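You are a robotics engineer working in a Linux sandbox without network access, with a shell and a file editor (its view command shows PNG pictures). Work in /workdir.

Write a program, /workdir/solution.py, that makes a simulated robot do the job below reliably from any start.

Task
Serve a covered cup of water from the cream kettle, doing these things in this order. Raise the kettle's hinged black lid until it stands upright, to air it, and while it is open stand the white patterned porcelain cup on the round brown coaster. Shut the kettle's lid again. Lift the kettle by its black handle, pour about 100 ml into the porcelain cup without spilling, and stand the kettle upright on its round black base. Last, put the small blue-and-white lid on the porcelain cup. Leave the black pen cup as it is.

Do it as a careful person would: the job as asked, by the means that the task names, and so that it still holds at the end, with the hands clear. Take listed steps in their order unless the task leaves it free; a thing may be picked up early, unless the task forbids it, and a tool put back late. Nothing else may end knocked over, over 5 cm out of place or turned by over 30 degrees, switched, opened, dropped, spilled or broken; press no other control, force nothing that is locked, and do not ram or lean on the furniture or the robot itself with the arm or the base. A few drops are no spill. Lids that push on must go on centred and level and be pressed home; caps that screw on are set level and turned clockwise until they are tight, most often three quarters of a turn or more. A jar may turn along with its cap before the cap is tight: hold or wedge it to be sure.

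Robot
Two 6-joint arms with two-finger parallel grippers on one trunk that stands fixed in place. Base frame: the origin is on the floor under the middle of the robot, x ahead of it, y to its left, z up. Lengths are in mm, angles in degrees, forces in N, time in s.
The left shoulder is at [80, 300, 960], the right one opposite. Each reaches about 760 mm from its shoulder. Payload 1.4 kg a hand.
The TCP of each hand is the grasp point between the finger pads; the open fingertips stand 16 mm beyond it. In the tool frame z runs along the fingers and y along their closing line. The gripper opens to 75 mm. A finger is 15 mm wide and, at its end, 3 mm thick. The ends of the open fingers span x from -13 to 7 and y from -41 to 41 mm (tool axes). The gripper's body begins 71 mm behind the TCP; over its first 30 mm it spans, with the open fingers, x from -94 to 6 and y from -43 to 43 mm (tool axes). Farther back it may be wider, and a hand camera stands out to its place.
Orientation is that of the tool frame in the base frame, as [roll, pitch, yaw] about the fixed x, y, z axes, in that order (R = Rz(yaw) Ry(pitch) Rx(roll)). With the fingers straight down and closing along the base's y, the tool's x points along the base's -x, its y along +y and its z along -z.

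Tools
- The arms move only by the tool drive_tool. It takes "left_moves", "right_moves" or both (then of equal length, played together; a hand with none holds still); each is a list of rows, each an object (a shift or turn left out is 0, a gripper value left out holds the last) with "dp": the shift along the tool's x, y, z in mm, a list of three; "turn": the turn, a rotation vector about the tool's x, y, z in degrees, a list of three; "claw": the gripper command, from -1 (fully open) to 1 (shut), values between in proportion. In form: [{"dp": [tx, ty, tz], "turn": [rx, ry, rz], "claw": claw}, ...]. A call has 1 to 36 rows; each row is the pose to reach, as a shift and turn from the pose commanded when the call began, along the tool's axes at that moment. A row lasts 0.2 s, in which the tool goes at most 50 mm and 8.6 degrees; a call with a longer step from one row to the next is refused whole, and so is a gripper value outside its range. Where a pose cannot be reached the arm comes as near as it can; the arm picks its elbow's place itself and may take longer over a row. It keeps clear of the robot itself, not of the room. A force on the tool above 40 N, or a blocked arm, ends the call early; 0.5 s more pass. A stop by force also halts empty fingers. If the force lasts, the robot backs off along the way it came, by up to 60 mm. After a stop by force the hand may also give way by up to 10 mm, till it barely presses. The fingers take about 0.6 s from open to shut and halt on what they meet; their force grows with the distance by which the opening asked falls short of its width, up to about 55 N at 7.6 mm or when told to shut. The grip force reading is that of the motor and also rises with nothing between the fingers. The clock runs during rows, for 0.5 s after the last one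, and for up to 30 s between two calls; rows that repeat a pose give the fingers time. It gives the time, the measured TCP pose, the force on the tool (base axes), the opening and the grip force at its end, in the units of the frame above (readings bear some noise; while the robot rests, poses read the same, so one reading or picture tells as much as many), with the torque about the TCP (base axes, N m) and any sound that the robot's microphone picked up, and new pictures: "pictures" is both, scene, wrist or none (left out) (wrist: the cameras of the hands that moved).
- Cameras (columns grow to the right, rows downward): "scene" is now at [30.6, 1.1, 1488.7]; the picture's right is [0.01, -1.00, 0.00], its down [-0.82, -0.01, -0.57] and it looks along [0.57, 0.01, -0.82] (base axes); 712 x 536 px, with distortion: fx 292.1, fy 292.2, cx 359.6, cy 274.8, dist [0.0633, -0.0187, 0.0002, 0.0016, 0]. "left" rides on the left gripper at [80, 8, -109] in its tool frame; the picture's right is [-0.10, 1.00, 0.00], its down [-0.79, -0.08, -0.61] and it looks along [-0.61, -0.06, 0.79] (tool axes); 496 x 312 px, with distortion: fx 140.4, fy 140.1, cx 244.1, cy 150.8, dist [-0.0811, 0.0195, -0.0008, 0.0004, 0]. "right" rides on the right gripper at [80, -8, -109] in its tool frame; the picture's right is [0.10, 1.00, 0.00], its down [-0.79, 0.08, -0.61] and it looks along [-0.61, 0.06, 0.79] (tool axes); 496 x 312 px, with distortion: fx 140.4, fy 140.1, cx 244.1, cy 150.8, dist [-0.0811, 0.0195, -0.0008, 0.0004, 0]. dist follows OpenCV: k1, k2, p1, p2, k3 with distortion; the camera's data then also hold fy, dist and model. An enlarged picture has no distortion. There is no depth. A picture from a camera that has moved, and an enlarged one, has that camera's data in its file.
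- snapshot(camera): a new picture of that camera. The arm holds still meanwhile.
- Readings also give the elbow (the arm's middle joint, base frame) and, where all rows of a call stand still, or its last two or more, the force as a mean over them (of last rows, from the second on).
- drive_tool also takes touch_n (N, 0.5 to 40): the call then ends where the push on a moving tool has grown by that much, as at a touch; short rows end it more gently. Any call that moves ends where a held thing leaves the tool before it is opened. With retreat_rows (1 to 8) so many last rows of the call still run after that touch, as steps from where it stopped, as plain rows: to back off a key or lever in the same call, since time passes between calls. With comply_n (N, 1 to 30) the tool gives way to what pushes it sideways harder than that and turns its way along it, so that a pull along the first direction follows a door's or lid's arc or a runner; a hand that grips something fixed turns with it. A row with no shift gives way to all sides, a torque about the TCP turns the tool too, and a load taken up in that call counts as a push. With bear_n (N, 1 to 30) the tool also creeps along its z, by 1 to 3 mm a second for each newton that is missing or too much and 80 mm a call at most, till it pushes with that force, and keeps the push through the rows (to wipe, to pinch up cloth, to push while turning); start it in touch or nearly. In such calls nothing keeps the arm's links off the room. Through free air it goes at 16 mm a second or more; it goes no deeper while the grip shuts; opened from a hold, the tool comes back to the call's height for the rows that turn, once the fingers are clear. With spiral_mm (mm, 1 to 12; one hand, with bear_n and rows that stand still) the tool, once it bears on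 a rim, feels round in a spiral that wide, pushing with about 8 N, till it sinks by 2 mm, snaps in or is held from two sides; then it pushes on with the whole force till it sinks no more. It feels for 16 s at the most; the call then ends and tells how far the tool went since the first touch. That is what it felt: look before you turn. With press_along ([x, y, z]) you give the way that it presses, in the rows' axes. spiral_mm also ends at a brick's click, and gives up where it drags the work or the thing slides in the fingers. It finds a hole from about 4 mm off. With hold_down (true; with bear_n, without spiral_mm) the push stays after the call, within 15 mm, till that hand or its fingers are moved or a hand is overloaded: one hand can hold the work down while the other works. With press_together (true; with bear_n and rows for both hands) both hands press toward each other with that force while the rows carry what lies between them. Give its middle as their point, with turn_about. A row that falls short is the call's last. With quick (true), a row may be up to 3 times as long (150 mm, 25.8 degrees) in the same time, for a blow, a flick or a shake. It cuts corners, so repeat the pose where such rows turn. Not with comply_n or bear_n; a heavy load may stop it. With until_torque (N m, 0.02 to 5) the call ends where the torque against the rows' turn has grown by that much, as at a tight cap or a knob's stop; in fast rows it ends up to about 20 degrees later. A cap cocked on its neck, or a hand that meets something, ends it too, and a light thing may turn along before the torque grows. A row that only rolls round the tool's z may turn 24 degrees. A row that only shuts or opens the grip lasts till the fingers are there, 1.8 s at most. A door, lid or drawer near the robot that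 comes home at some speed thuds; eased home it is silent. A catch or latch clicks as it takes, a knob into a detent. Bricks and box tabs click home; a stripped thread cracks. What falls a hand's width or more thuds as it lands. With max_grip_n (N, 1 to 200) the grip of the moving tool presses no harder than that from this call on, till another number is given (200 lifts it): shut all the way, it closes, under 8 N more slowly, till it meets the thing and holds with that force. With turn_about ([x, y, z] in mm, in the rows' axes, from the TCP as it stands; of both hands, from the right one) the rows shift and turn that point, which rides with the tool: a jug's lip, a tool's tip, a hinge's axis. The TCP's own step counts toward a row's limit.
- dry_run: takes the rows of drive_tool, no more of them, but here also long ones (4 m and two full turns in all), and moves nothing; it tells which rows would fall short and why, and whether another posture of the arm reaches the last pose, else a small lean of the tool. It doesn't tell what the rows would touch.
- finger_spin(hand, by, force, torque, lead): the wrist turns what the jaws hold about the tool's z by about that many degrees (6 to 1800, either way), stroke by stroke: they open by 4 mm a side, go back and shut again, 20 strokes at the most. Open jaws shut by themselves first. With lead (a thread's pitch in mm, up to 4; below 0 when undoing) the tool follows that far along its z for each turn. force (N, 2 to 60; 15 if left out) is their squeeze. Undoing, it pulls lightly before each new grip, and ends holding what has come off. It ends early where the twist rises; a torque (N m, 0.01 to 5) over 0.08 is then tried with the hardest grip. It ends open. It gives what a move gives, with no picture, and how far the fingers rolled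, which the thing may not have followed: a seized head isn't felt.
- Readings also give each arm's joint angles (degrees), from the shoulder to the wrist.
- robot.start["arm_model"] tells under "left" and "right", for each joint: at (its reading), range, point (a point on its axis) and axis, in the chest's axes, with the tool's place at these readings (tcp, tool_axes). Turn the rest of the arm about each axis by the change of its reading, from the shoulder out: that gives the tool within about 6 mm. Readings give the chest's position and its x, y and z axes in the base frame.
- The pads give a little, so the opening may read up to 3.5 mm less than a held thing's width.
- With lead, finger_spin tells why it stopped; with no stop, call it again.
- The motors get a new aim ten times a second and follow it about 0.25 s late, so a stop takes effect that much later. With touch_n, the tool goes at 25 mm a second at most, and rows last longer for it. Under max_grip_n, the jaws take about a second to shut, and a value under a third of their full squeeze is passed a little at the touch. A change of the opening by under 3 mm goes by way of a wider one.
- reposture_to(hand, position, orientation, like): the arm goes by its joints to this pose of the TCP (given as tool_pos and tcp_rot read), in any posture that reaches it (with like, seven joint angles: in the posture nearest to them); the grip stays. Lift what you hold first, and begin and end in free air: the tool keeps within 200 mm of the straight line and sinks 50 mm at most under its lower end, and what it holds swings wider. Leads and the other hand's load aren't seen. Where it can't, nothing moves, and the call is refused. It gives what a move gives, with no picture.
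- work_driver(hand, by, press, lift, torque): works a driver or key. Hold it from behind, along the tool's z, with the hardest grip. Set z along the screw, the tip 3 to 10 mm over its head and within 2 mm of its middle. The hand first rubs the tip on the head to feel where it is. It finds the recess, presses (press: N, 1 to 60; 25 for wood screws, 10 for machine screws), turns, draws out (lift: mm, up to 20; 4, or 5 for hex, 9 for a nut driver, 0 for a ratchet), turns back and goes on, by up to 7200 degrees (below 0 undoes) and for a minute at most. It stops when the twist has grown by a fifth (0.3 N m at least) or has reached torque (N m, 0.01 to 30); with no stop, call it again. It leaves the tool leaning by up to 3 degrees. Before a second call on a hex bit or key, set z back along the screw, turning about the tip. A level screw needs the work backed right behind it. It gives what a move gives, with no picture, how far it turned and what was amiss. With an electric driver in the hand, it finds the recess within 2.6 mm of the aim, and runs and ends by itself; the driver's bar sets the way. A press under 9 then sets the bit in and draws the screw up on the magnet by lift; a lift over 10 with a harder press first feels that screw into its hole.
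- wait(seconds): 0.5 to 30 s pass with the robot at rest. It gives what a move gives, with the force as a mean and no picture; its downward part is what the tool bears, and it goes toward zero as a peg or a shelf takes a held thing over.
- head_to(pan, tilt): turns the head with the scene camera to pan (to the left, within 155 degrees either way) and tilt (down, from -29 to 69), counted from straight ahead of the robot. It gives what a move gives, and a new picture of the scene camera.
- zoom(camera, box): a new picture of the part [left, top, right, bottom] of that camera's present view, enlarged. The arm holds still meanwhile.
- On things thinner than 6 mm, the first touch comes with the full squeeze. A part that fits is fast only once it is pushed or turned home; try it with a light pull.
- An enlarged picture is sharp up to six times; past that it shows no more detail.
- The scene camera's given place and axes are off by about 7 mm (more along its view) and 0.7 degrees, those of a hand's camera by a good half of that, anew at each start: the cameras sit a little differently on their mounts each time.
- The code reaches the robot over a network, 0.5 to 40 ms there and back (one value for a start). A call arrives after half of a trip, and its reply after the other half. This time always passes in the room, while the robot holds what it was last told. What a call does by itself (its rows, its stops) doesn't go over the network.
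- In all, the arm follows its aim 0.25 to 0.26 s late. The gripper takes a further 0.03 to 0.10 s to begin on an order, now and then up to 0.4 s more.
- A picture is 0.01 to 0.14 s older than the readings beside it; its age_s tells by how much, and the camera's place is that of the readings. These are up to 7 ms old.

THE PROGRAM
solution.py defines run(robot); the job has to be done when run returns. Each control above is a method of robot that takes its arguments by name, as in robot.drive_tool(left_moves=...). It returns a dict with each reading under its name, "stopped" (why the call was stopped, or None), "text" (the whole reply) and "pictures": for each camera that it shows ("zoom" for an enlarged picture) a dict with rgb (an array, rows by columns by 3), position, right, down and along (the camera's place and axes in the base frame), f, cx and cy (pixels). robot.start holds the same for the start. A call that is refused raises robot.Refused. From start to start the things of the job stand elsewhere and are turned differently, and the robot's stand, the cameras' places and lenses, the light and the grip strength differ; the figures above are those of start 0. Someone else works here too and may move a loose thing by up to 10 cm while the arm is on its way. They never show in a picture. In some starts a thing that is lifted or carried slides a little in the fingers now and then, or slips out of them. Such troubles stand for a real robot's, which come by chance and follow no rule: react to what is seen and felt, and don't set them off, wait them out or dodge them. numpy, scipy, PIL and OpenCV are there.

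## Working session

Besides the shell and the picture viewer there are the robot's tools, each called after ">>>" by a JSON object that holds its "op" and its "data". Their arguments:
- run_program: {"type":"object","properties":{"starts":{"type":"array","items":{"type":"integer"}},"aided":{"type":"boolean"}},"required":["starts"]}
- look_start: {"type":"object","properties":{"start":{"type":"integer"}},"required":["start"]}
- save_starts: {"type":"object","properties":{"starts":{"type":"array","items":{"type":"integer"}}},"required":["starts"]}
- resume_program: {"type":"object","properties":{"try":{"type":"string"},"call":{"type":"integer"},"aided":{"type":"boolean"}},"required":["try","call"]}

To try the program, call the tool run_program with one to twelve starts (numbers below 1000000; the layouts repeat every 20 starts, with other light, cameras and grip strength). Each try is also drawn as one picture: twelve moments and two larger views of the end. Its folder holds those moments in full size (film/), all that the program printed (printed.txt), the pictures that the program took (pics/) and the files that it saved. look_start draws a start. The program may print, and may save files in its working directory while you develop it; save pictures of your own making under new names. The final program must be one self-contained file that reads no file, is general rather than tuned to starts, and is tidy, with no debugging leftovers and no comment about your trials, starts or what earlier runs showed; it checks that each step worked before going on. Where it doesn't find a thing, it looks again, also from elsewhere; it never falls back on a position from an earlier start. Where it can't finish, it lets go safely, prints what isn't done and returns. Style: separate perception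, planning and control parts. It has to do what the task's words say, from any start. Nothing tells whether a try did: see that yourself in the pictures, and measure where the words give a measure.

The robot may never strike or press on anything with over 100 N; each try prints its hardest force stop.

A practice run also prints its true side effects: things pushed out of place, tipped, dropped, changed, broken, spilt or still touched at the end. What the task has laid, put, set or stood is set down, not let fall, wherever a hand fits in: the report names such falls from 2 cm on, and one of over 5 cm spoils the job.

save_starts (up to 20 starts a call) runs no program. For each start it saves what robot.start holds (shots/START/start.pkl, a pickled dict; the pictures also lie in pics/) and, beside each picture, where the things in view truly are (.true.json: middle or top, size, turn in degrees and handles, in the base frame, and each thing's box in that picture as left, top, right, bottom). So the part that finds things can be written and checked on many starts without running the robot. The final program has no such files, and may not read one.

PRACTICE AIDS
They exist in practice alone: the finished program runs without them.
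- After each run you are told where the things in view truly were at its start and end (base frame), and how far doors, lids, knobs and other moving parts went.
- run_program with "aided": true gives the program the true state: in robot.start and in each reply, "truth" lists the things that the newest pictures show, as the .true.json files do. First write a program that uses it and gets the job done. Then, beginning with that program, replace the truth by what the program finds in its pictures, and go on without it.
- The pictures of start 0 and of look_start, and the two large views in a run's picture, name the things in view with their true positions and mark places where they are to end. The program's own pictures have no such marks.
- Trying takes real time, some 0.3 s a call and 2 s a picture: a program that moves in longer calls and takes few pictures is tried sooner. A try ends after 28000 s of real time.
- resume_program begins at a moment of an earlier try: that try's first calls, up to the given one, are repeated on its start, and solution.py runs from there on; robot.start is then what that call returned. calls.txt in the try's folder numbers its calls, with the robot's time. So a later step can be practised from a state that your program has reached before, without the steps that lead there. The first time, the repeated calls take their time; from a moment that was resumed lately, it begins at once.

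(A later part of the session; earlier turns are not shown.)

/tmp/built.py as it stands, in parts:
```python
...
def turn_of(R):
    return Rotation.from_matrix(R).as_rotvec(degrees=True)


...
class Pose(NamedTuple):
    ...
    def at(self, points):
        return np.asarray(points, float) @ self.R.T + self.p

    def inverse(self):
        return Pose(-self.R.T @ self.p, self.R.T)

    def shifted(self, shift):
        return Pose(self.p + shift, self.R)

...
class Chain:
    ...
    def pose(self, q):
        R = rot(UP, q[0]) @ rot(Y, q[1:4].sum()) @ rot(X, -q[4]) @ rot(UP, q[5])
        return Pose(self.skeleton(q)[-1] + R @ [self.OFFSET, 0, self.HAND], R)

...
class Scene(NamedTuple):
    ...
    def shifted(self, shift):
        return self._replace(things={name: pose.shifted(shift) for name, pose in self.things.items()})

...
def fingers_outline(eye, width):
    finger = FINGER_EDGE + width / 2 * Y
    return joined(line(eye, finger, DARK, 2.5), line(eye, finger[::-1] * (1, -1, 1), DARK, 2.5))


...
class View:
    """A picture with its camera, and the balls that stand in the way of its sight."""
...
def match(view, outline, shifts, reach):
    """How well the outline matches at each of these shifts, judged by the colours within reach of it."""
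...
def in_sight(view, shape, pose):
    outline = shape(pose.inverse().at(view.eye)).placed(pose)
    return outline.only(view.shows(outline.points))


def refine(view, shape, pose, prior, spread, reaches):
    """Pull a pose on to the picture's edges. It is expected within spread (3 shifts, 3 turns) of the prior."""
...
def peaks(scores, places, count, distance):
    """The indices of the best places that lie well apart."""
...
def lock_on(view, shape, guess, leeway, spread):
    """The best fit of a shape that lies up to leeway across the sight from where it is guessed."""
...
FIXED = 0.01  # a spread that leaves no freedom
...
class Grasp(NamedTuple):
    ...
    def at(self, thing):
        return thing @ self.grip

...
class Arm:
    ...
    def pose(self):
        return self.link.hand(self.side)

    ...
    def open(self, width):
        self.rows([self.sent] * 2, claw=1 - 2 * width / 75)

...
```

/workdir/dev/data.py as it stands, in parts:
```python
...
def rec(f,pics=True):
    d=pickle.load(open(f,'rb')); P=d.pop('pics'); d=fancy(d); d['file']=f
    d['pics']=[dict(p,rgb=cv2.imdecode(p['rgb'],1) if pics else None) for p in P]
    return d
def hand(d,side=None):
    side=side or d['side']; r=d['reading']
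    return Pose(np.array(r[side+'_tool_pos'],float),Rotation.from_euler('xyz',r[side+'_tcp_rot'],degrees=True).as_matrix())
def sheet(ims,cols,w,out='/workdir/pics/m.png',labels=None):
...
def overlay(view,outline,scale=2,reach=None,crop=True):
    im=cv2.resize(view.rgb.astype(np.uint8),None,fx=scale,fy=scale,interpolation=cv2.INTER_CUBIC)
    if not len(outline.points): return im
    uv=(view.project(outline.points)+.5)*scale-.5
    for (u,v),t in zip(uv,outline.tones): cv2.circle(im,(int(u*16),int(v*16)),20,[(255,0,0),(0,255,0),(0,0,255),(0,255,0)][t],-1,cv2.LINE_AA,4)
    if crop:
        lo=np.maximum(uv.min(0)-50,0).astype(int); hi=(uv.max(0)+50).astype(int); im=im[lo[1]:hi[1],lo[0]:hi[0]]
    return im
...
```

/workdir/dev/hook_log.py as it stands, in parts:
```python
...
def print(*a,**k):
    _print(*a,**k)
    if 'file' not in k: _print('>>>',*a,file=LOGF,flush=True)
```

```bash
cd /workdir; cat src/b_shapes.py src/c1_outlines.py
```

```text
# ======================================================================================
# The known shapes. A thing's frame has its origin at the middle of its foot; the
# kettle's x axis points to its spout.
# ======================================================================================

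DESK = 780.0
CUP_RADIUS, CUP_BORE, CUP_HEIGHT = 37.75, 33.6, 85.0
CUP_LID_RADIUS, CUP_LID_HEIGHT = 39.8, 32.0
COASTER_RADIUS, COASTER_HEIGHT = 63.5, 8.0
BASE_RADIUS, BASE_HEIGHT, BASE_FLOOR = 90.4, 22.0, 16.5
PEN_CUP_RADIUS, PEN_CUP_HEIGHT = 36.0, 106.0
KETTLE_RADIUS, KETTLE_WEIGHT, KETTLE_CENTRE = 78.0, 11.5, (-16, 0, 70)
LIP = np.array([77.0, 0.0, 194.0])
HINGE = np.array([-62.0, 0.0, 199.0])
KNOB = np.array([12.6, 0.0, 221.8])
TOP_BAR = np.array([-75.0, 0.0, 178.0])
LID_OPEN = 82.0

# What each thing is to be stood on, with that support's radius and height, and how far off centre will do.
SUPPORTS = {"cup": ("coaster", COASTER_RADIUS, COASTER_HEIGHT, 18),
            "kettle": ("base", BASE_RADIUS, BASE_FLOOR, 12),
            "cup lid": ("cup", CUP_RADIUS, CUP_HEIGHT, 6)}

# Upright cylinders (x, y, radius, height) that enclose each standing thing.
POSTS = {
    "kettle": [(0, 0, 80, 90), (0, 0, 72, 165), (0, 0, 64, 204), (13, 0, 13, 228), (66, 0, 14, 196),
               (-92, 0, 14, 191), (-122, 0, 16, 182), (-50, 88, 20, 30)],
    "cup": [(0, 0, 39, CUP_HEIGHT)],
    "cup lid": [(0, 0, 40, 18), (0, 0, 10, CUP_LID_HEIGHT)],
    "coaster": [(0, 0, COASTER_RADIUS, COASTER_HEIGHT)],
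    "base": [(0, 0, BASE_RADIUS, BASE_HEIGHT)],
    "pen cup": [(0, 0, 38, PEN_CUP_HEIGHT)],
}
OPEN_LID_POSTS = [(-62, 0, 40, 300), (-52, 45, 20, 300), (-52, -45, 20, 300)]


def ring(radius, height, count):
    return flat(np.arange(count) * 360 / count) * radius + height * UP


def balls(points, radius):
    return np.column_stack([points, np.broadcast_to(radius, len(points))])


def placed(pose, shape):
    return balls(pose.at(shape[:, :3]), shape[:, 3])


# Balls (x, y, z, radius) that fill whatever moves.
BALLS = {
    "kettle": np.vstack([[(0, 0, 78, 74), (0, 0, 138, 67), (62, 0, 184, 14), (13, 0, 220, 13),
                          (-55, 92, 24, 16), (-120, 0, 60, 20), (-122, 0, 110, 18), (-115, 0, 160, 22)],
                         balls(ring(64, 14, 12), 14), balls(ring(48, 190, 10), 14)]),
    "cup": np.vstack([[(0, 0, 46, 38)], balls(ring(20, 8, 6), 8), balls(ring(30, 77, 8), 8)]),
    "cup lid": np.vstack([[(0, 0, 16, 16)], balls(ring(31, 9, 14), 9), balls(ring(19, 11, 8), 9)]),
}
FINGERS = np.array([(x, sign * y, z, r) for sign in (1, -1)
                    for x, y, z, r in ((0, 22, 8, 8), (-12, 24, -16, 18), (-32, 26, -48, 28))])
PALM = np.array([(-64, 28, -86, 34), (-64, -28, -86, 34), (-22, 28, -86, 32), (-22, -28, -86, 32),
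                 (-44, 0, -122, 38), (-44, 0, -166, 42), (-88, 0, -166, 36)], float)


def camera_mount(side):
    return np.array([80.0, 8.0 * CHAINS[side].sign, -109.0])


def hand_balls(side):
    """The gripper's body and the camera on its stalk."""
    return np.vstack([PALM, balls(camera_mount(side) - np.outer((70, 52, 34, 18, 0), X), (8, 8, 8, 8, 19))])


def arm_balls(side, pose):
    """The whole arm but for its fingers. The forearm starts from the far end of a block at the elbow."""
    chain = CHAINS[side]
    q = chain.joints(pose)
    shoulder, elbow, pitch, yaw = chain.skeleton(q)
    block = pitch - 245 * (sin(q[1] + q[2]) * flat(q[0]) + cos(q[1] + q[2]) * UP)
    parts = np.linspace(0.15, 0.85, 6)[:, None]
    return np.vstack([placed(pose, hand_balls(side)),
                      balls([shoulder, elbow, block, pitch, (pitch + yaw) / 2], [55, 60, 64, 42, 40]),
                      balls(shoulder + parts * (elbow - shoulder), 40),
                      balls(block + parts * (pitch - block), np.linspace(44, 36, 6))])


def hidden(eye, points, shape):
    """Which of the points these balls hide from the eye."""
    sight = eye - points
    offset = shape[None, :, :3] - points[:, None]
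    part = np.clip(np.einsum("pbk,pk->pb", offset, sight) / (sight ** 2).sum(1)[:, None], 0, 1)
    return (norm(offset - part[..., None] * sight[:, None], axis=2) < shape[:, 3]).any(1)


def lid_pose(kettle, angle):
    """The kettle's frame, carried along with its lid when that is raised."""
    return kettle @ Pose(np.zeros(3)).turned(rot(Y, -angle), HINGE)


class Scene(NamedTuple):
    """Where the things stand, how far the kettle's lid is raised, and where the head is."""
    things: dict
    lid_angle: float
    eye: np.ndarray

    def frame(self, name):
        return lid_pose(self.things["kettle"], self.lid_angle) if name == "kettle lid" else self.things[name]

    def having(self, name, pose):
        return self._replace(things={**self.things, name: pose})

    def without(self, name):
        return self._replace(things={other: pose for other, pose in self.things.items() if other != name})

    def shifted(self, shift):
        return self._replace(things={name: pose.shifted(shift) for name, pose in self.things.items()})

    def under(self, point, name):
        """What the named thing would rest on at this point; None is the desk."""
        support, radius, _, _ = SUPPORTS[name]
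        return support if support in self.things and apart(point, self.things[support].p) < radius else None

    def seat(self, name):
        """Where the named thing's foot belongs."""
        support, _, height, _ = SUPPORTS[name]
        return self.things[support].p + height * UP

    def seated(self, name):
        """Whether the head sees the thing at its seat. It judges directions better than distances."""
        support, _, _, tolerance = SUPPORTS[name]
        if name not in self.things or support not in self.things:
            return False
        sight, seat = self.things[name].p - self.eye, self.seat(name) - self.eye
        return norm(sight * seat[2] / sight[2] - seat) < tolerance and abs(sight[2] - seat[2]) < 20


# ======================================================================================
# Perception, first part: the outlines that the shapes show to a camera
# ======================================================================================

PALE, DARK, TAN, STARK = range(4)  # tones; the last is dark against a warm or bright ground


class Outline(NamedTuple):
    """Points on the edges of a shape, unit normals that point off it across the sight, and its tone there."""
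    points: np.ndarray
    normals: np.ndarray
    tones: np.ndarray

    def only(self, chosen):
        return Outline(*(part[chosen] for part in self))

    def placed(self, pose):
        return Outline(pose.at(self.points), self.normals @ pose.R.T, self.tones)


def joined(*outlines):
    return Outline(*map(np.concatenate, zip(*outlines)))


def along(corners, lengths, spacing):
    """Pairs of neighbouring places at even spacing along a line."""
    marks = np.append(0, np.cumsum(lengths))
    count = int(marks[-1] / spacing) + 1
    places = (np.arange(count) + 0.5) * marks[-1] / count
    return [np.column_stack([np.interp(places + nudge, marks, c) for c in corners.T]) for nudge in (-0.2, 0.2)]


def edge(eye, behind, ahead, tone):
    """The edge that runs from behind to ahead with the shape on its left, as the eye sees it."""
    points = (behind + ahead) / 2
    return Outline(points, unit(np.cross(ahead - behind, eye - points)), np.full(len(points), tone))


def line(eye, corners, tone, spacing=5.0):
    corners = np.array(corners, float)
    return edge(eye, *along(corners, norm(np.diff(corners, axis=0), axis=1), spacing), tone)


def lathe(eye, profile, tone, spacing=5.0):
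    """The outline of a shape turned about z, from its (radius, height) going up. Open ends show their near arc."""
    profile = np.array(profile, float)
    (radius, height), (flare, rise) = profile[:-1].T, np.diff(profile, axis=0).T
    grazing = (radius + flare / np.maximum(rise, 1e-6) * (eye[2] - height)) / max(norm(eye[:2]), 1e-6)
    angles = np.concatenate([[0], np.repeat(np.degrees(np.arccos(np.clip(grazing, -1, 1))), 2), [0]])
    path = np.column_stack([np.repeat(profile, 2, axis=0), angles])
    steps = np.diff(path, axis=0)
    ends = along(path, norm(steps[:, :2], axis=1) + path[1:, 0] * np.radians(abs(steps[:, 2])), spacing)
    shown = (ends[0][:, 2] % 180 != 0) & (ends[1][:, 2] % 180 != 0)
    right, left = ([end[shown, :1] * flat(bearing_of(eye) + side * end[shown, 2]) + end[shown, 1:2] * UP
                    for end in ends] for side in (1, -1))
    return joined(edge(eye, *right, tone), edge(eye, *left[::-1], tone))


def tube(eye, corners, radius, tone):
    middle = line(eye, corners, tone)
    sight = eye - middle.points
    toward = radius * sight / (sight ** 2).sum(1, keepdims=True)
    sides = [unit(side * middle.normals + toward) for side in (1, -1)]
    return joined(*(Outline(middle.points + radius * normals, normals, middle.tones) for normals in sides))


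BODY = np.array([(78.4, 16.3), (78.4, 24), (76, 50), (70.5, 100), (64.1, 160), (59.2, 192.5)])
HANDLE = [(-66, 177.2), (-92, 179.7), (-102.4, 178.4), (-112.3, 173.2), (-119.4, 165), (-122.2, 152), (-127.1, 76),
          (-126, 63.8), (-119.2, 51.7), (-106.8, 44), (-80.3, 37)]
GAUGE = [(68, 33.7), (88, 33.7), (88, 144.7), (68, 144.7), (68, 33.7)]  # bearing and height on the body
PROFILES = {
    "kettle": (PALE, 9, BODY),
    "cup": (PALE, 4, [(0, 0), (27.3, 0), (34.2, 14), (37, 24), (CUP_RADIUS, CUP_HEIGHT), (0, CUP_HEIGHT)]),
    "cup lid": (PALE, 3, [(0, 3), (39.3, 3), (39.5, 7.4), (25, 14.8), (6, 18.8), (0, 18.8)]),
    "coaster": (TAN, 5, [(COASTER_RADIUS - 0.1, COASTER_HEIGHT - 0.1), (COASTER_RADIUS, COASTER_HEIGHT),
                         (0, COASTER_HEIGHT)]),
    "base": (STARK, 6, [(0, 0), (88, 0), (BASE_RADIUS, BASE_HEIGHT), (0, BASE_HEIGHT)]),
    "pen cup": (DARK, 6, [(0, 6), (33, 6), (PEN_CUP_RADIUS, PEN_CUP_HEIGHT), (0, PEN_CUP_HEIGHT)]),
}
FINGER_EDGE = np.array([(6, 15.6, -32), (6, 9.8, -20), (6, 4.7, 0), (6, 2.7, 13.7), (6, 0, 13.7),
                        (-5.8, 0, 13.7), (-23.8, 0, -10), (-35, 0, -28)])


def fingers_outline(eye, width):
    finger = FINGER_EDGE + width / 2 * Y
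    return joined(line(eye, finger, DARK, 2.5), line(eye, finger[::-1] * (1, -1, 1), DARK, 2.5))


def finger_balls(width):
    """The fingers, closely filled, to tell what they hide."""
    filling = ((1, 1.5, 10, 5), (0, 3, -1, 6), (-2, 5, -14, 9), (-5, 8, -30, 13), (-8, 12, -52, 20),
               (-12, 1, 2, 4), (-20, 3, -12, 6), (-30, 6, -30, 9))
    return np.array([(x, side * (y + width / 2), z, radius) for x, y, z, radius in filling for side in (1, -1)])


def body_radius(height):
    return np.interp(height, BODY[:, 1], BODY[:, 0])


def unhidden(eye, outline):
    """Without the points that the kettle's body hides."""
    ray = outline.points + np.array([3, 8, 16, 28, 45, 70, 100])[:, None, None] * unit(eye - outline.points)
    inside = (norm(ray[..., :2], axis=2) < body_radius(ray[..., 2]) - 1.5) & (abs(ray[..., 2] - 100) < 99)
    return outline.only(~inside.any(0))


def lid_outline(eye, angle):
    """The kettle's lid and its knob, in the kettle's frame."""
    frame = lid_pose(Pose(np.zeros(3)), angle)
    local = frame.inverse().at(eye)
    plate = lathe(local, [(0, 196), (58.4, 196), (58.4, 201), (51.4, 203.5), (0, 205.5)], DARK)
    head = lathe(local - KNOB, [(0, -5.2), (7.3, -5.2), (11.3, -2.2), (11.3, 2.2), (7.3, 5.2), (0, 5.2)], DARK, 2.5)
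    return unhidden(eye, joined(plate.only(plate.points[:, 0] < 36), head.placed(Pose(KNOB))).placed(frame))


def kettle_outline(eye, lid_angle):
    body, foot = lathe(eye, BODY, PALE), lathe(eye, [(0, 0), (76.2, 0), BODY[0]], DARK)
    spout = (body.points[:, 0] > 42) & (body.points[:, 2] > 160)
    gauge = line(eye, [body_radius(z) * flat(bearing) + z * UP for bearing, z in GAUGE], DARK)
    handle = tube(eye, [(x, 0, z) for x, z in HANDLE], 11, DARK)
    return joined(body.only(~spout), foot.only(foot.points[:, 2] < 15), unhidden(eye, joined(gauge, handle)),
                  lid_outline(eye, lid_angle))


def near_arc(eye, radius, height):
    return line(eye, radius * flat(bearing_of(eye) + np.arange(-60, 61, 10)) + height * UP, PALE, 4)


def mouth_outline(eye):
    """The cup's rim, which is lit more brightly than the walls beside it."""
    inner = line(eye, ring(CUP_BORE, CUP_HEIGHT, 40)[np.arange(40, -1, -1) % 40], PALE, 4)
    rim = joined(inner, near_arc(eye, CUP_RADIUS, CUP_HEIGHT))
    return rim.only(unit(eye - rim.points)[:, 2] > 0.2)


def round_outline(eye, name):
    tone, spacing, profile = PROFILES[name]
    return lathe(eye, profile, tone, spacing)


def cup_lid_outline(eye):
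    """The knob and the upper edge of the brim stand out from the dome only from near by."""
    dome = round_outline(eye, "cup lid")
    if norm(eye) > 350:
        return dome
    knob = lathe(eye, [(5.5, 22), (8.5, CUP_LID_HEIGHT), (0, CUP_LID_HEIGHT)], PALE, 1.5)
    return joined(dome.only(~hidden(eye, dome.points, np.array([(0, 0, 28, 9.5)]))), knob, near_arc(eye, 39.2, 7.4))


def shape_of(name, lid_angle=0.0):
    """A function that gives a thing's outline in its own frame, for an eye given in that frame."""
    if name == "kettle":
        return lambda eye: kettle_outline(eye, lid_angle)
    if name == "cup":
        return lambda eye: joined(round_outline(eye, name), mouth_outline(eye))
    if name == "cup lid":
        return cup_lid_outline
    return lambda eye: round_outline(eye, name)
```

```bash
cd /workdir; cat dev/hook_log.py dev/data.py dev/g.py; grep -n "calibrate" runs/040_start*/log.txt | cut -c1-200 | head -30; python dev/g.py 3 400 040_start34 109 110 111
```

```text
# ---------------------------------------------------------------- dev: records what the eyes saw
import pickle,time as _time
np.set_printoptions(precision=1, suppress=True, linewidth=200)
LOGF=open('log.txt','w')
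def say(*a): print(*a,file=LOGF,flush=True)
TNAME={'cup':'porcelain cup','base':'kettle base'}
KPTS={('kettle','centre'):(-31,0,98),('kettle','handles'):(-125,0,113),('kettle lid','pivot'):(-62,0,199),('kettle switch','pivot'):(-36,63,22)}
def true_things(truth):
    T={t['name']:t for t in truth}; out={}; a=[];b=[]; pts=dict(KPTS)
    if 'kettle lid' in T:
        out['angle']=T['kettle lid']['now']
        pts[('kettle lid','handles')]=lid_pose(Pose(np.zeros(3)),out['angle']).at(KNOB)
    for (n,k),v in pts.items():
        if n in T and k in T[n]: a.append(v); b.append(np.ravel(T[n][k]))
    if len(a)>=3:
        a=np.array(a,float); b=np.array(b,float)
        R=Rotation.align_vectors(b-b.mean(0),a-a.mean(0))[0].as_matrix()
        out['kettle']=Pose(b.mean(0)-R@a.mean(0),R)
    for n,h in (('cup',42.5),('cup lid',16),('coaster',4),('pen cup',56)):
        t=T.get(TNAME.get(n,n))
        if t: out[n]=Pose(np.array(t['centre'])-h*UP); out[n+' tilt']=t.get('tilt',0)
    if 'kettle base' in T:
        t=T['kettle base']; out['base']=Pose(np.append(t.get('top',t.get('centre'))[:2],780.))
    return out
def plain(v):
    if isinstance(v,Pose): return ('Pose',v.p,v.R)
    if isinstance(v,Scene): return ('Scene',plain(v.things),v.lid_angle,v.eye)
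    if isinstance(v,dict): return {k:plain(x) for k,x in v.items()}
    if isinstance(v,list): return [plain(x) for x in v]
    return v
TRUTH={}; PICS=[]; FITS=[]; COUNT=[0,0]
ARMS={}; _ai=Arm.__init__
def ai(s,l,side): _ai(s,l,side); ARMS[side]=s
Arm.__init__=ai
_call=Link.call
def call(s,name,**kw):
    try: r=_call(s,name,**kw)
    except Trouble as e: say('    #refused',name,e); raise
    COUNT[1]+=1
    if 'truth' in r: TRUTH.update(true_things(r['truth']))
    if name=='zoom': PICS.append(r['pictures']['zoom'])
    elif name not in('head_to','snapshot','wait'):
        side=kw.get('hand') or ('left' if 'left_moves' in kw else 'right')
        ex=[l for l in r['text'].split('\n') if not l.startswith(('t:','left_','right_','chest','head','left joints','right joints','stops so')) and l.strip()]
        more=[]
        if name=='reposture_to':
            c=CHAINS[side]; q=c.joints(s.hand(side)); qc=c.joints(Pose(np.array(kw['position']),Rotation.from_euler('xyz',kw['orientation'],degrees=True).as_matrix()))
            A=ARMS.get(side); more=['q',np.round(q,2).tolist(),'lead',np.round(qc-q,2).tolist(),'W',A.weight,'goalerr',A.pose.p-A.goal.p]
        say('    #%d'%COUNT[1],r['t'],name[:4],side[0],np.array(r[side+'_tool_pos']),'F',np.array(r[side+'_contact_force']),'w',r[side+'_width'],r[side+'_finger_force'],r['stopped'] or '',ex or '',*more)
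    return r
Link.call=call
_refine=refine
def refine(*a,**k):
    f=_refine(*a,**k); FITS.append(f); return f
def wrap(method):
    inner=getattr(Eyes,method)
    def outer(s,*a,**k):
        n0=len(PICS); del FITS[:]; res=err=None; t=_time.process_time()
        try: res=inner(s,*a,**k)
        except Trouble as e: err=e
        t=_time.process_time()-t; COUNT[0]+=1
        pics=[{q:(cv2.imencode('.png',v)[1] if q=='rgb' else v) for q,v in p.items()} for p in PICS[n0:]]; del PICS[:]
        rd={q:v for q,v in s.link.reading.items() if q not in('pictures','truth','text')}
        pickle.dump(dict(kind=method,pics=pics,truth=plain(TRUTH),reading=rd,args=plain(list(a)),kw=plain(k),res=plain(res),shifts=dict(s.shifts)),open('d%03d_%s.pkl'%(COUNT[0],method),'wb'))
        f=(FITS[-1] if method=='confirm' and a[0]=='kettle' else max(FITS,key=lambda f:f.score)) if FITS else Fit(0.,Pose(np.zeros(3)),0.)
        out=['d%03d'%COUNT[0],rd['t'],method]+[x for x in a if isinstance(x,str)]+['%.2f/%.2f'%(f.score,f.share)]
        name=a[0] if method in('confirm','follow') else a[1] if method in('close_up','grip') else None
        if method=='confirm':
            out+=['at',f.pose.p]+(['NO'] if res is None else ['lid %.0f'%res.lid_angle] if name=='kettle' else [])
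        if method in('confirm','follow') and name in TRUTH: out+=['err',f.pose.p-TRUTH[name].p]+([turn_of(f.pose.R@TRUTH[name].R.T)] if name=='kettle' else [])
        if method=='follow': out+=['moved',f.pose.p-a[1][0].p,turn_of(a[1][0].R.T@f.pose.R),'tilt %.1f'%angle_between(f.pose.R[:,2],UP),'IGNORED' if res is None else '']
        if method=='close_up':
            H=s.link.hand(a[0]); out+=['moved',f.pose.at(a[2].inverse().at(H.p))-H.p,turn_of(f.pose.R@a[2].R.T)]
        if method=='grip' and res is None: out+=['IGNORED']
        if method=='grip' and res: out+=['tcp',res.p,'turn',turn_of(res.R@a[2].R.T),'w',s.link.width(a[0])]
        if method=='calibrate': out+=[s.shifts[a[0]]]
        if method=='water':
            if 'kettle' in TRUTH: out+=['tilt %.1f'%angle_between(TRUTH['kettle'].R[:,2],UP)]
            out+=[res]
        say(*out,'%.1fs'%t,err or '')
        if err: raise err
        return res
    setattr(Eyes,method,outer)
for _m in ('calibrate','confirm','close_up','grip','follow','water'): wrap(_m)
_print=print
def print(*a,**k):
    _print(*a,**k)
    if 'file' not in k: _print('>>>',*a,file=LOGF,flush=True)
import sys,glob,pickle
sys.path.insert(0,'/workdir')
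import numpy as np,cv2
_src=''.join(open(f).read() for f in sorted(glob.glob('/workdir/src/*.py')))
open('/tmp/built.py','w').write(_src)
exec(compile(_src,'/tmp/built.py','exec'))
np.set_printoptions(precision=1,suppress=True,linewidth=200)
def fancy(v):
    if isinstance(v,tuple) and v and isinstance(v[0],str):
        return Pose(v[1],v[2]) if v[0]=='Pose' else Scene(fancy(v[1]),v[2],v[3])
    if isinstance(v,dict): return {k:fancy(x) for k,x in v.items()}
    return v
def rec(f,pics=True):
    d=pickle.load(open(f,'rb')); P=d.pop('pics'); d=fancy(d); d['file']=f
    d['pics']=[dict(p,rgb=cv2.imdecode(p['rgb'],1) if pics else None) for p in P]
    return d
def hand(d,side=None):
    side=side or d['side']; r=d['reading']
    return Pose(np.array(r[side+'_tool_pos'],float),Rotation.from_euler('xyz',r[side+'_tcp_rot'],degrees=True).as_matrix())
def sheet(ims,cols,w,out='/workdir/pics/m.png',labels=None):
    ims=[cv2.resize(i,(w,int(i.shape[0]*w/i.shape[1])),interpolation=cv2.INTER_AREA) for i in ims]
    rows=[ims[i:i+cols] for i in range(0,len(ims),cols)]; hs=[min(int(w*1.2),max(i.shape[0] for i in r)) for r in rows]
    W=np.zeros((sum(hs),cols*w,3),np.uint8); y=0; k=0
    for r,h in zip(rows,hs):
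        for c,i in enumerate(r):
            if i.shape[0]>h: i=cv2.resize(i,(int(i.shape[1]*h/i.shape[0]),h),interpolation=cv2.INTER_AREA)
            W[y:y+i.shape[0],c*w:c*w+i.shape[1]]=i
            if labels: cv2.putText(W,labels[k],(c*w+3,y+13),0,.45,(0,255,0),1)
            k+=1
        y+=h
    cv2.imwrite(out,W[:,:,::-1])
def overlay(view,outline,scale=2,reach=None,crop=True):
    im=cv2.resize(view.rgb.astype(np.uint8),None,fx=scale,fy=scale,interpolation=cv2.INTER_CUBIC)
    if not len(outline.points): return im
    uv=(view.project(outline.points)+.5)*scale-.5
    for (u,v),t in zip(uv,outline.tones): cv2.circle(im,(int(u*16),int(v*16)),20,[(255,0,0),(0,255,0),(0,0,255),(0,255,0)][t],-1,cv2.LINE_AA,4)
    if crop:
        lo=np.maximum(uv.min(0)-50,0).astype(int); hi=(uv.max(0)+50).astype(int); im=im[lo[1]:hi[1],lo[0]:hi[0]]
    return im
import json
def pic(f):
    p=json.load(open(f[:-4]+'.json')); p['rgb']=cv2.imread(f)[:,:,::-1].copy(); return p
# usage: g.py RUNGLOB cols w ids... : pictures with the fitted outline
exec(open('/workdir/dev/data.py').read())
ims=[];lab=[]
for a in sys.argv[3:]:
    if 's' in a: run=a; continue
    f=glob.glob('/workdir/runs/%s/d%03d_*.pkl'%(run,int(a)))[0]; d=rec(f); A=[fancy(x) for x in d['args']]; k=d['kind']; res=d['res']
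    cam=A[0] if k in('grip','close_up','water','calibrate') else 'scene'
    if k=='confirm' and len(A)>3: cam=A[3]
    sh=d['shifts'][cam] if cam=='scene' else hand(d,cam).R@d['shifts'][cam]
    v=View(d['pics'][0],sh); ang=0
    if cam!='scene': h=hand(d,cam); v.blockers=np.vstack([placed(h,finger_balls(d['reading'][cam+'_width'])),placed(h,PALM[2:4])])
    if k=='grip': name=A[1]; pose=h@(res or A[2]).inverse()
    elif k=='close_up': name=A[1]; pose=res or A[2]; ang=A[4] if len(A)>4 else 0
    elif k=='follow': name=A[0]; pose=res or fancy(A[1][0])
    elif k=='confirm': name=A[0]; pose=res.things[name] if res else A[1]; ang=res.lid_angle if res else A[2].lid_angle
    else: name=None
    ims.append(overlay(v,in_sight(v,shape_of(name,ang),pose),1,crop=False) if name else d['pics'][0]['rgb']); lab.append(f.split('/')[-1][:-4])
sheet(ims,int(sys.argv[1]),int(sys.argv[2]),labels=lab)
runs/040_start21/log.txt:2:d001 1.8 calibrate left 0.98/1.00 [-5.4 -0.7 -0.6] 0.0s 
runs/040_start21/log.txt:5:d002 5.9 calibrate right 0.48/1.00 [-1.5 -0.3  0.1] 0.0s 
runs/040_start24/log.txt:2:d001 1.7 calibrate left 0.84/1.00 [ 0.7 -5.2 -3.2] 0.1s 
runs/040_start24/log.txt:5:d002 6.0 calibrate right 0.79/1.00 [ 1.9 -1.5 -2.5] 0.1s 
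runs/040_start25/log.txt:2:d001 1.8 calibrate left 0.95/0.98 [-1.9  5.8 -0.6] 0.0s 
runs/040_start25/log.txt:5:d002 5.9 calibrate right 0.57/1.00 [ 1.7  3.4 -0.4] 0.1s 
runs/040_start34/log.txt:2:d001 1.7 calibrate left 0.93/1.00 [ 1.8  2.8 -3.4] 0.0s 
runs/040_start34/log.txt:5:d002 5.8 calibrate right 0.39/1.00 [0. 0. 0.] 0.0s 
runs/040_start34/log.txt:7:d003 8.2 calibrate right 0.41/1.00 [-0.3  0.5  1. ] 0.0s 
runs/040_start35/log.txt:2:d001 1.8 calibrate left 0.97/0.99 [-2.4 -4.6  0.9] 0.0s 
runs/040_start35/log.txt:5:d002 5.8 calibrate right 0.93/1.00 [ 0.4 -0.7 -3.9] 0.0s 
runs/040_start38/log.txt:2:d001 1.8 calibrate left 0.93/0.99 [-2.   1.5  3.6] 0.1s 
runs/040_start38/log.txt:5:d002 6.0 calibrate right 0.53/1.00 [-1.4  0.8 -0.4] 0.0s 
runs/040_start39/log.txt:2:d001 1.8 calibrate left 0.82/1.00 [-1.7 -1.3 -4.1] 0.1s 
runs/040_start39/log.txt:5:d002 6.0 calibrate right 0.64/1.00 [-3.6 -1.4 -1.7] 0.1s 
runs/040_start47/log.txt:2:d001 1.8 calibrate left 0.94/1.00 [-0.8  4.5 -2.1] 0.0s 
runs/040_start47/log.txt:5:d002 6.0 calibrate right 0.84/1.00 [0.6 0.9 3.3] 0.0s 
runs/040_start48/log.txt:2:d001 1.8 calibrate left 0.89/1.00 [-3.8  1.3 -0.6] 0.0s 
runs/040_start48/log.txt:5:d002 6.1 calibrate right 0.82/1.00 [1.  0.6 3.5] 0.0s 
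runs/040_start52/log.txt:2:d001 1.8 calibrate left 0.76/0.99 [-2.7  3.   2.8] 0.0s 
runs/040_start52/log.txt:5:d002 5.9 calibrate right 0.30/1.00 [0. 0. 0.] 0.0s 
runs/040_start52/log.txt:7:d003 8.2 calibrate right 0.16/1.00 [0. 0. 0.] 0.0s 
```

View /workdir/pics/m.png

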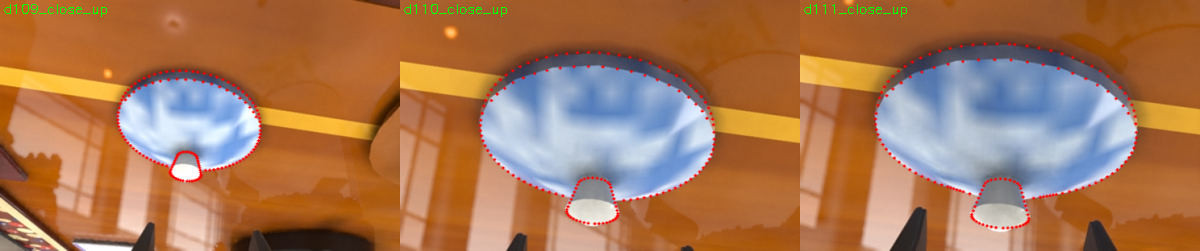

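```bash
cd /workdir; cat > dev/cal.py <<'EOF'
# usage: cal.py cols w globs : calibration pictures with the fitted fingers
exec(open('/workdir/dev/data.py').read())
ims=[];lab=[]
for g in sys.argv[3:]:
  for f in sorted(glob.glob('/workdir/runs/%s/d*_calibrate.pkl'%g)):
    d=rec(f); side=d['args'][0]; h=hand(d,side); w=d['reading'][side+'_width']
    if side!='right': continue
    v=View(d['pics'][0],0.0)
    fit=lock_on(v,lambda e:fingers_outline(e,w),h,9,(4,4,4,FIXED,FIXED,FIXED))
    ims.append(overlay(v,in_sight(v,lambda e:fingers_outline(e,w),fit.pose),1,crop=False)); lab.append('%s %.2f'%(f.split('/')[-2]+f.split('/')[-1][:4],fit.score))
sheet(ims,int(sys.argv[1]),int(sys.argv[2]),out='/workdir/pics/c.png',labels=lab)
EOF
python dev/cal.py 3 480 '040_start*'
```

```text
(no output)
```

View /workdir/pics/c.png

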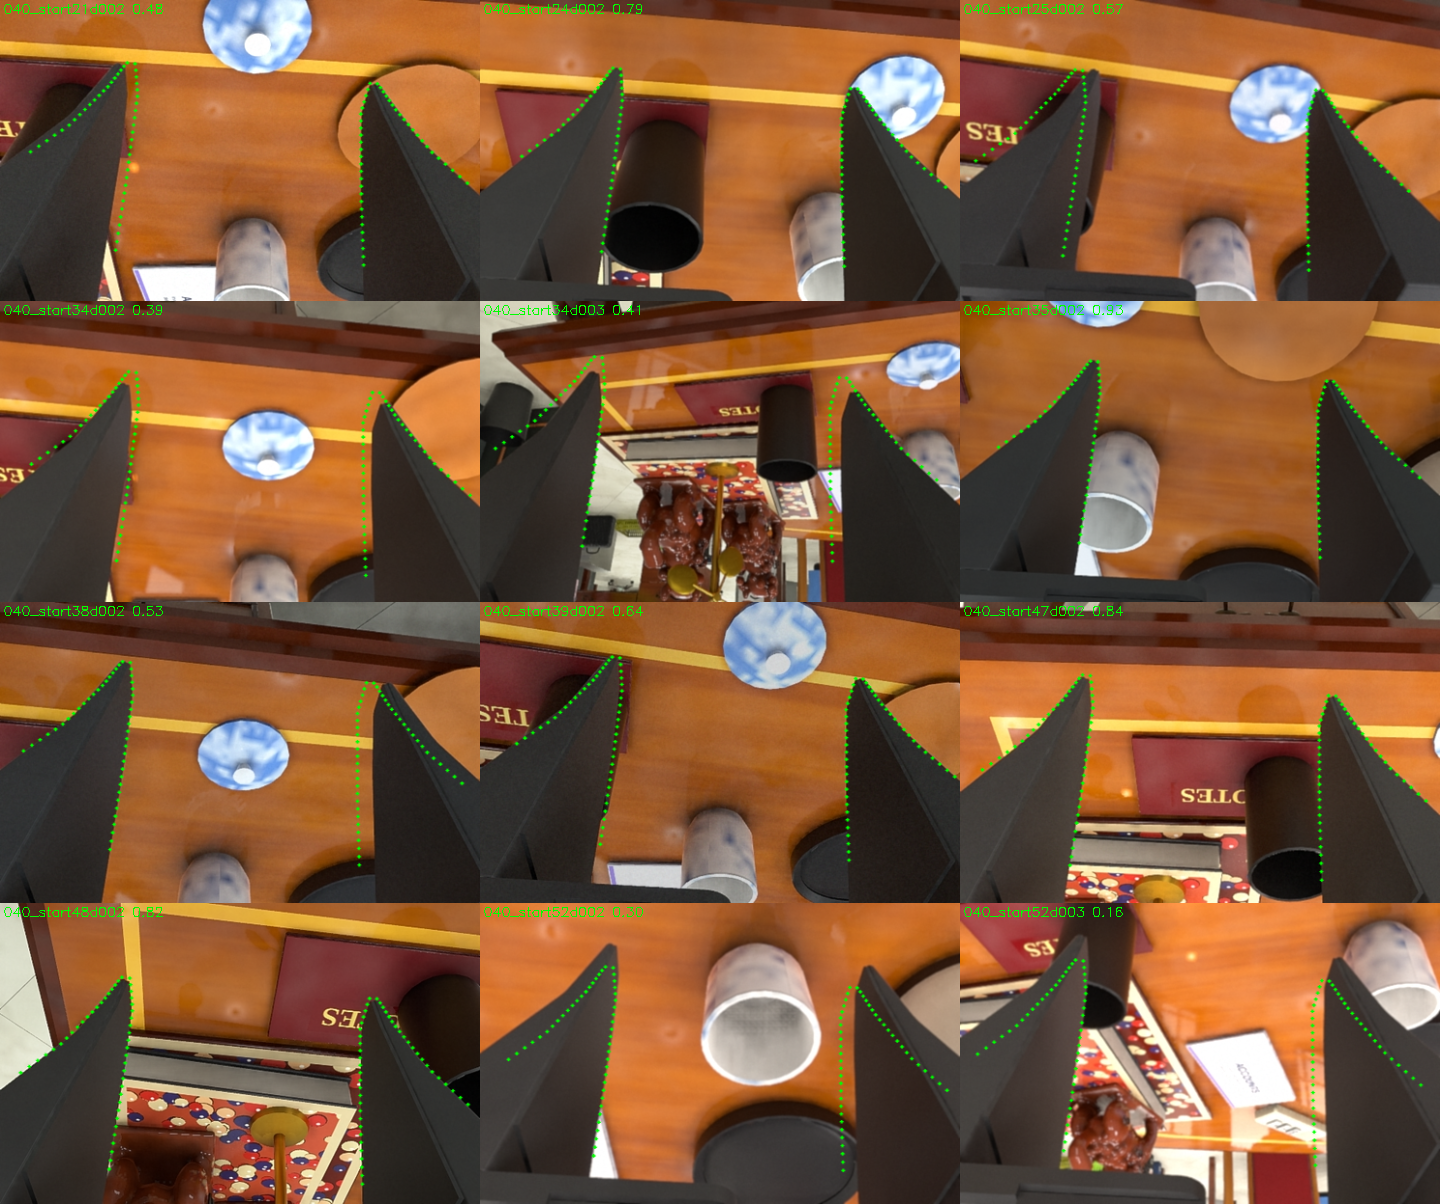

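```bash
cd /workdir; cat > dev/cal2.py <<'EOF'
exec(open('/workdir/dev/data.py').read())
import time
def fitc(v,h,w,turn=FIXED):
    shape=lambda e:fingers_outline(e,w)
    o=in_sight(v,shape,h)
    marks=np.arange(-12,13,2.0)
    shifts=np.array(list(product(marks,repeat=3)))
    sc=match(v,o,shifts,1.5)
    return max((refine(v,shape,h.shifted(shifts[k]),h,(8,8,8,turn,turn,turn),(2.5,2,1.5,1.5)) for k in peaks(sc,shifts,4,4)),key=lambda f:f.score)
ims=[];lab=[];out=[]
for f in sorted(glob.glob('/workdir/runs/0[34]*/d*_calibrate.pkl')):
    try:
        d=rec(f); side=d['args'][0]; h=hand(d,side); w=d['reading'][side+'_width']
    except Exception as e: continue
    v=View(d['pics'][0],0.0)
    old=lock_on(v,lambda e:fingers_outline(e,w),h,9,(4,4,4,FIXED,FIXED,FIXED))
    t=time.time(); new=fitc(v,h,w); t=time.time()-t
    nr=fitc(v,h,w,0.5)
    key=(f.split('/')[-2].split('_')[1],side,f.split('/')[-1][:4])
    if key in out: continue
    out.append(key)
    print(*key,'%.2f'%old.score,h.inverse().at(old.pose.p),'| %.2f'%new.score,h.inverse().at(new.pose.p),'| %.2f'%nr.score,h.inverse().at(nr.pose.p),turn_of(h.R.T@nr.pose.R),'%.2fs'%t)
    if new.score<0.75:
        ims.append(overlay(v,in_sight(v,lambda e:fingers_outline(e,w),new.pose),1,crop=False)); lab.append('%s %.2f'%(' '.join(key),new.score))
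if ims: sheet(ims[:12],3,480,out='/workdir/pics/c.png',labels=lab)
EOF
python dev/cal2.py
```

```text
start1 left d001 0.95 [ 2.  -2.4  2.2] | 0.96 [ 1.9 -2.5  2.6] | 0.96 [ 1.9 -2.5  2.6] [ 0.1  0.  -0.1] 0.11s
start1 right d002 0.76 [-1.7  2.  -2.3] | 0.77 [-1.8  2.  -3. ] | 0.77 [-1.8  2.  -3. ] [-0.1  0.   0.1] 0.14s
start12 left d001 0.98 [-0.5 -2.   1.8] | 0.98 [-0.5 -2.   2. ] | 0.98 [-0.5 -2.   2. ] [-0.  0.  0.] 0.11s
start12 right d002 0.91 [ 0.4 -2.3 -1.4] | 0.91 [ 0.5 -2.3 -1.7] | 0.92 [ 0.5 -2.2 -1.7] [-0.1  0.   0.1] 0.11s
start15 left d001 0.95 [ 3.6 -2.   3. ] | 0.97 [ 3.5 -2.   3.7] | 0.97 [ 3.5 -2.1  3.8] [ 0.1 -0.  -0.1] 0.12s
start15 right d002 0.95 [1.6 0.9 2.1] | 0.95 [1.7 0.9 2.3] | 0.95 [1.7 0.9 2.3] [-0.  0.  0.] 0.10s
start3 left d001 0.95 [-5.1  0.3 -2.2] | 0.96 [-5.2  0.3 -2.4] | 0.96 [-5.2  0.3 -2.4] [ 0. -0. -0.] 0.14s
start3 right d002 0.54 [-2.9 -0.8 -1.3] | 0.73 [-5.6 -1.8  2.6] | 0.73 [-5.6 -1.8  2.6] [0. 0. 0.] 0.11s
start5 left d001 0.78 [2.5 4.  3.6] | 0.94 [2.  4.4 6.8] | 0.96 [1.9 4.3 6.9] [ 0.1 -0.  -0.1] 0.10s
start5 right d002 0.65 [-1.7  0.  -0.2] | 0.64 [-2.1  0.2  0.2] | 0.65 [-2.2  0.3  0.4] [-0.  0.  0.] 0.13s
start6 left d001 0.95 [ 2.3  2.5 -0.3] | 0.95 [ 2.3  2.5 -0.4] | 0.95 [ 2.4  2.5 -0.4] [-0.  0.  0.] 0.16s
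start6 right d002 0.96 [-1.1  1.7  2.1] | 0.96 [-1.2  1.8  2.5] | 0.96 [-1.2  1.8  2.5] [-0. -0.  0.] 0.09s
start14 left d001 0.93 [0.1 0.  1.2] | 0.94 [-0.  -0.   1.7] | 0.96 [ 0.  -0.1  1.9] [ 0.2  0.  -0.1] 0.09s
start14 right d002 0.47 [ 1.9 -0.4 -1.2] | 0.89 [ 4.6 -1.7 -8.3] | 0.88 [ 4.6 -1.7 -8.2] [-0.  0.  0.] 0.09s
start4 left d001 0.92 [ 0.2 -2.5  2.6] | 0.92 [ 0.2 -2.6  3. ] | 0.92 [ 0.2 -2.6  3. ] [-0.  0.  0.] 0.10s
start4 right d002 0.95 [ 3.  -2.8  3.7] | 0.96 [ 3.  -2.8  4. ] | 0.96 [ 3.  -2.8  4. ] [ 0.  0. -0.] 0.10s
start8 left d001 0.44 [-1.2  2.5 -1.1] | 0.94 [-5.7  4.3  5.4] | 0.94 [-5.7  4.3  5.4] [ 0. -0. -0.] 0.09s
start8 right d002 0.74 [ 0.4  0.5 -3.4] | 0.79 [ 0.6  0.5 -4.7] | 0.78 [ 0.6  0.5 -4.7] [-0.1 -0.   0.1] 0.09s
start0 left d001 0.98 [-1.3 -0.7  1.4] | 0.98 [-1.3 -0.7  1.6] | 0.98 [-1.3 -0.7  1.6] [ 0.1  0.  -0. ] 0.09s
start0 right d002 0.96 [ 2.5 -4.4 -1.1] | 0.96 [ 2.6 -4.4 -1.3] | 0.96 [ 2.6 -4.4 -1.3] [-0.  0.  0.] 0.09s
start10 left d001 0.94 [-0.   1.3  3.7] | 0.95 [-0.2  1.3  4.3] | 0.95 [-0.2  1.3  4.3] [ 0.  0. -0.] 0.09s
start10 right d002 0.74 [ 3.6 -0.6  0.5] | 0.74 [ 4.  -0.8 -0.2] | 0.74 [ 4.  -0.9 -0.4] [ 0.1  0.  -0.1] 0.14s
start16 left d001 0.96 [-1.5 -2.5  3.3] | 0.98 [-1.8 -2.5  4.2] | 0.98 [-1.7 -2.5  4.2] [-0.1  0.   0. ] 0.09s
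start16 right d002 0.84 [-0.9  1.1  0.4] | 0.85 [-1.   1.1  0.6] | 0.85 [-1.   1.2  0.6] [-0.  0.  0.] 0.09s
start17 left d001 0.97 [ 0.7 -1.4  1. ] | 0.97 [ 0.7 -1.4  1.1] | 0.97 [ 0.7 -1.3  1.1] [-0.1  0.   0. ] 0.09s
start17 right d002 0.95 [ 4.3 -0.2 -0.1] | 0.96 [ 4.4 -0.2 -0.2] | 0.95 [ 4.4 -0.2 -0.2] [-0.  0.  0.] 0.09s
start2 left d001 0.97 [ 1.1  5.  -1.2] | 0.98 [ 1.2  5.  -1.4] | 0.98 [ 1.2  5.1 -1.4] [-0.1 -0.   0. ] 0.09s
start2 right d002 0.95 [ 0.7 -0.6 -2.8] | 0.95 [ 0.8 -0.6 -3.2] | 0.95 [ 0.8 -0.6 -3.2] [-0.  0.  0.] 0.09s
start9 left d001 0.88 [-1.7 -1.5  3.4] | 0.97 [-2.4 -1.3  5.5] | 0.97 [-2.4 -1.3  5.5] [-0.1  0.   0.1] 0.09s
start9 right d002 0.94 [2.2 1.1 1.2] | 0.94 [2.2 1.1 1.5] | 0.95 [2.3 1.2 1.5] [-0.1  0.   0.1] 0.09s
start21 left d001 0.98 [5.3 0.7 0.5] | 0.98 [5.4 0.7 0.5] | 0.98 [5.4 0.7 0.5] [ 0.  0. -0.] 0.14s
start21 right d002 0.49 [ 1.8 -0.1 -0.7] | 0.79 [ 4.1 -1.4 -4.8] | 0.79 [ 4.1 -1.4 -4.8] [-0. -0.  0.] 0.09s
start23 left d001 0.97 [-3.3  0.2  1.3] | 0.97 [-3.4  0.1  1.6] | 0.97 [-3.4  0.1  1.7] [ 0.1 -0.  -0.1] 0.09s
start23 right d002 0.75 [ 1.9  2.5 -0.2] | 0.75 [ 2.   2.5 -0.4] | 0.75 [ 2.   2.6 -0.4] [-0.1 -0.   0. ] 0.10s
start24 left d001 0.87 [-0.6  5.   3.4] | 0.92 [-1.   5.1  4.8] | 0.93 [-1.   5.   4.8] [ 0.1  0.  -0.1] 0.10s
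start24 right d002 0.77 [-1.6  1.9  2.6] | 0.80 [-2.1  2.2  4.1] | 0.80 [-2.1  2.1  4.2] [ 0.1  0.  -0. ] 0.10s
start25 left d001 0.95 [ 1.9 -5.9  0.6] | 0.96 [ 2.  -5.9  0.8] | 0.96 [ 2.  -5.9  0.8] [ 0.1  0.  -0. ] 0.09s
start25 right d002 0.57 [-1.7 -3.4  0.7] | 0.58 [-2.4 -3.1  1.8] | 0.58 [-2.4 -3.1  1.8] [ 0. -0.  0.] 0.08s
start26 left d001 0.88 [-4.6 -2.9  2.1] | 0.95 [-5.4 -2.9  4.1] | 0.95 [-5.3 -2.9  4. ] [-0.  0.  0.] 0.08s
start26 right d002 0.92 [ 0.6 -1.   1.2] | 0.92 [ 0.6 -1.   1.4] | 0.94 [ 0.5 -0.9  1.5] [-0.1  0.   0.1] 0.09s
start27 left d001 0.92 [-2.1 -1.4  3.3] | 0.95 [-2.5 -1.4  4.5] | 0.95 [-2.5 -1.4  4.5] [ 0.  0. -0.] 0.08s
start27 right d002 0.91 [-0.8  3.5 -1.7] | 0.94 [-0.7  3.5 -2. ] | 0.93 [-0.7  3.6 -2. ] [-0.  0.  0.] 0.08s
start31 left d001 0.95 [ 3.4 -1.1 -0.1] | 0.95 [ 3.6 -1.1 -0.1] | 0.96 [ 3.5 -1.  -0.2] [-0.1  0.   0.1] 0.08s
start31 right d002 0.93 [-2.9  0.4  2.6] | 0.94 [-3.1  0.4  3.2] | 0.94 [-3.1  0.4  3.2] [-0.  0.  0.] 0.08s
start32 left d001 0.97 [ 0.5 -0.   1.7] | 0.97 [ 0.5 -0.   2. ] | 0.98 [0.5 0.  2. ] [-0.1  0.   0.1] 0.09s
start32 right d002 0.93 [-0.8  3.6  2.7] | 0.92 [-0.9  3.6  3.2] | 0.92 [-0.9  3.6  3.1] [ 0. -0. -0.] 0.09s
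start33 left d001 0.92 [-1.1  2.6  3.5] | 0.98 [-1.6  2.8  5.3] | 0.98 [-1.6  2.8  5.3] [-0.1 -0.   0. ] 0.09s
start33 right d002 0.43 [-1.2  0.3 -0.5] | 0.89 [-6.6 -1.8  8.7] | 0.89 [-6.6 -1.8  8.7] [ 0.  0. -0.] 0.09s
start34 left d001 0.94 [-1.7 -2.9  3.5] | 0.97 [-2.2 -2.9  5. ] | 0.97 [-2.1 -2.9  4.9] [-0.  0.  0.] 0.09s
start34 right d002 0.42 [-0.3  0.5 -1.3] | 0.89 [ 1.7  1.  -9.7] | 0.89 [ 1.7  1.  -9.7] [ 0.  0. -0.] 0.09s
start38 left d001 0.93 [ 2.  -1.5 -3.6] | 0.96 [ 2.3 -1.5 -4.8] | 0.96 [ 2.3 -1.5 -4.8] [ 0.1 -0.  -0.1] 0.10s
start38 right d002 0.53 [ 1.5 -0.9  0.4] | 0.95 [ 6.6  1.1 -7.6] | 0.95 [ 6.6  1.1 -7.6] [ 0.  0. -0.] 0.09s
start39 left d001 0.82 [1.7 1.3 4.1] | 0.96 [1.  1.6 7.2] | 0.96 [1.  1.6 7.2] [-0.  0.  0.] 0.09s
start39 right d002 0.64 [3.6 1.4 1.9] | 0.67 [3.6 1.5 2.3] | 0.67 [3.7 1.4 2.2] [-0.  0.  0.] 0.08s
start28 left d001 0.54 [-4.  -1.1 -1.3] | 0.95 [-6.9 -2.7  2.9] | 0.95 [-6.9 -2.7  3. ] [ 0.  -0.  -0.1] 0.09s
start28 right d002 0.82 [0.3 0.5 1.7] | 0.82 [0.3 0.5 1.9] | 0.82 [0.4 0.5 1.9] [ 0.  0. -0.] 0.08s
start34 right d003 0.41 [ 0.3 -0.5 -1. ] | 0.86 [  1.7   0.9 -10. ] | 0.86 [  1.7   0.9 -10. ] [ 0. -0. -0.] 0.09s
start35 left d001 0.97 [ 2.4  4.6 -0.9] | 0.97 [ 2.5  4.6 -1.1] | 0.97 [ 2.5  4.6 -1.1] [-0.1 -0.   0. ] 0.09s
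start35 right d002 0.93 [-0.4  0.7  3.9] | 0.95 [-0.6  0.7  4.7] | 0.95 [-0.5  0.7  4.7] [ 0.1  0.  -0. ] 0.09s
start47 left d001 0.94 [ 0.8 -4.5  2.1] | 0.95 [ 0.8 -4.6  2.3] | 0.95 [ 0.8 -4.6  2.3] [-0.  0.  0.] 0.08s
start47 right d002 0.84 [-0.6 -0.9 -3.3] | 0.84 [-0.5 -0.9 -4. ] | 0.83 [-0.5 -0.9 -4.1] [ 0.1  0.  -0.1] 0.08s
start48 left d001 0.89 [ 3.8 -1.3  0.6] | 0.90 [ 3.9 -1.3  0.6] | 0.90 [ 3.9 -1.4  0.6] [ 0.1  0.  -0.1] 0.09s
start48 right d002 0.82 [-1.  -0.6 -3.5] | 0.85 [-1.  -0.6 -4.4] | 0.84 [-1.  -0.6 -4.4] [-0.1  0.   0. ] 0.08s
start52 left d001 0.76 [ 2.7 -3.  -2.8] | 0.98 [ 3.7 -3.3 -6.1] | 0.98 [ 3.7 -3.3 -6.1] [ 0.  0. -0.] 0.08s
start52 right d002 0.30 [ 0.4 -0.1  0.2] | 0.92 [ 9.5  1.7 -1.3] | 0.92 [ 9.5  1.7 -1.3] [-0. -0. -0.] 0.08s
start52 right d003 0.16 [ 0.3  0.  -0.4] | 0.69 [ 8.9  1.4 -0.4] | 0.69 [ 8.9  1.5 -0.2] [-0.  0.  0.] 0.08s
```

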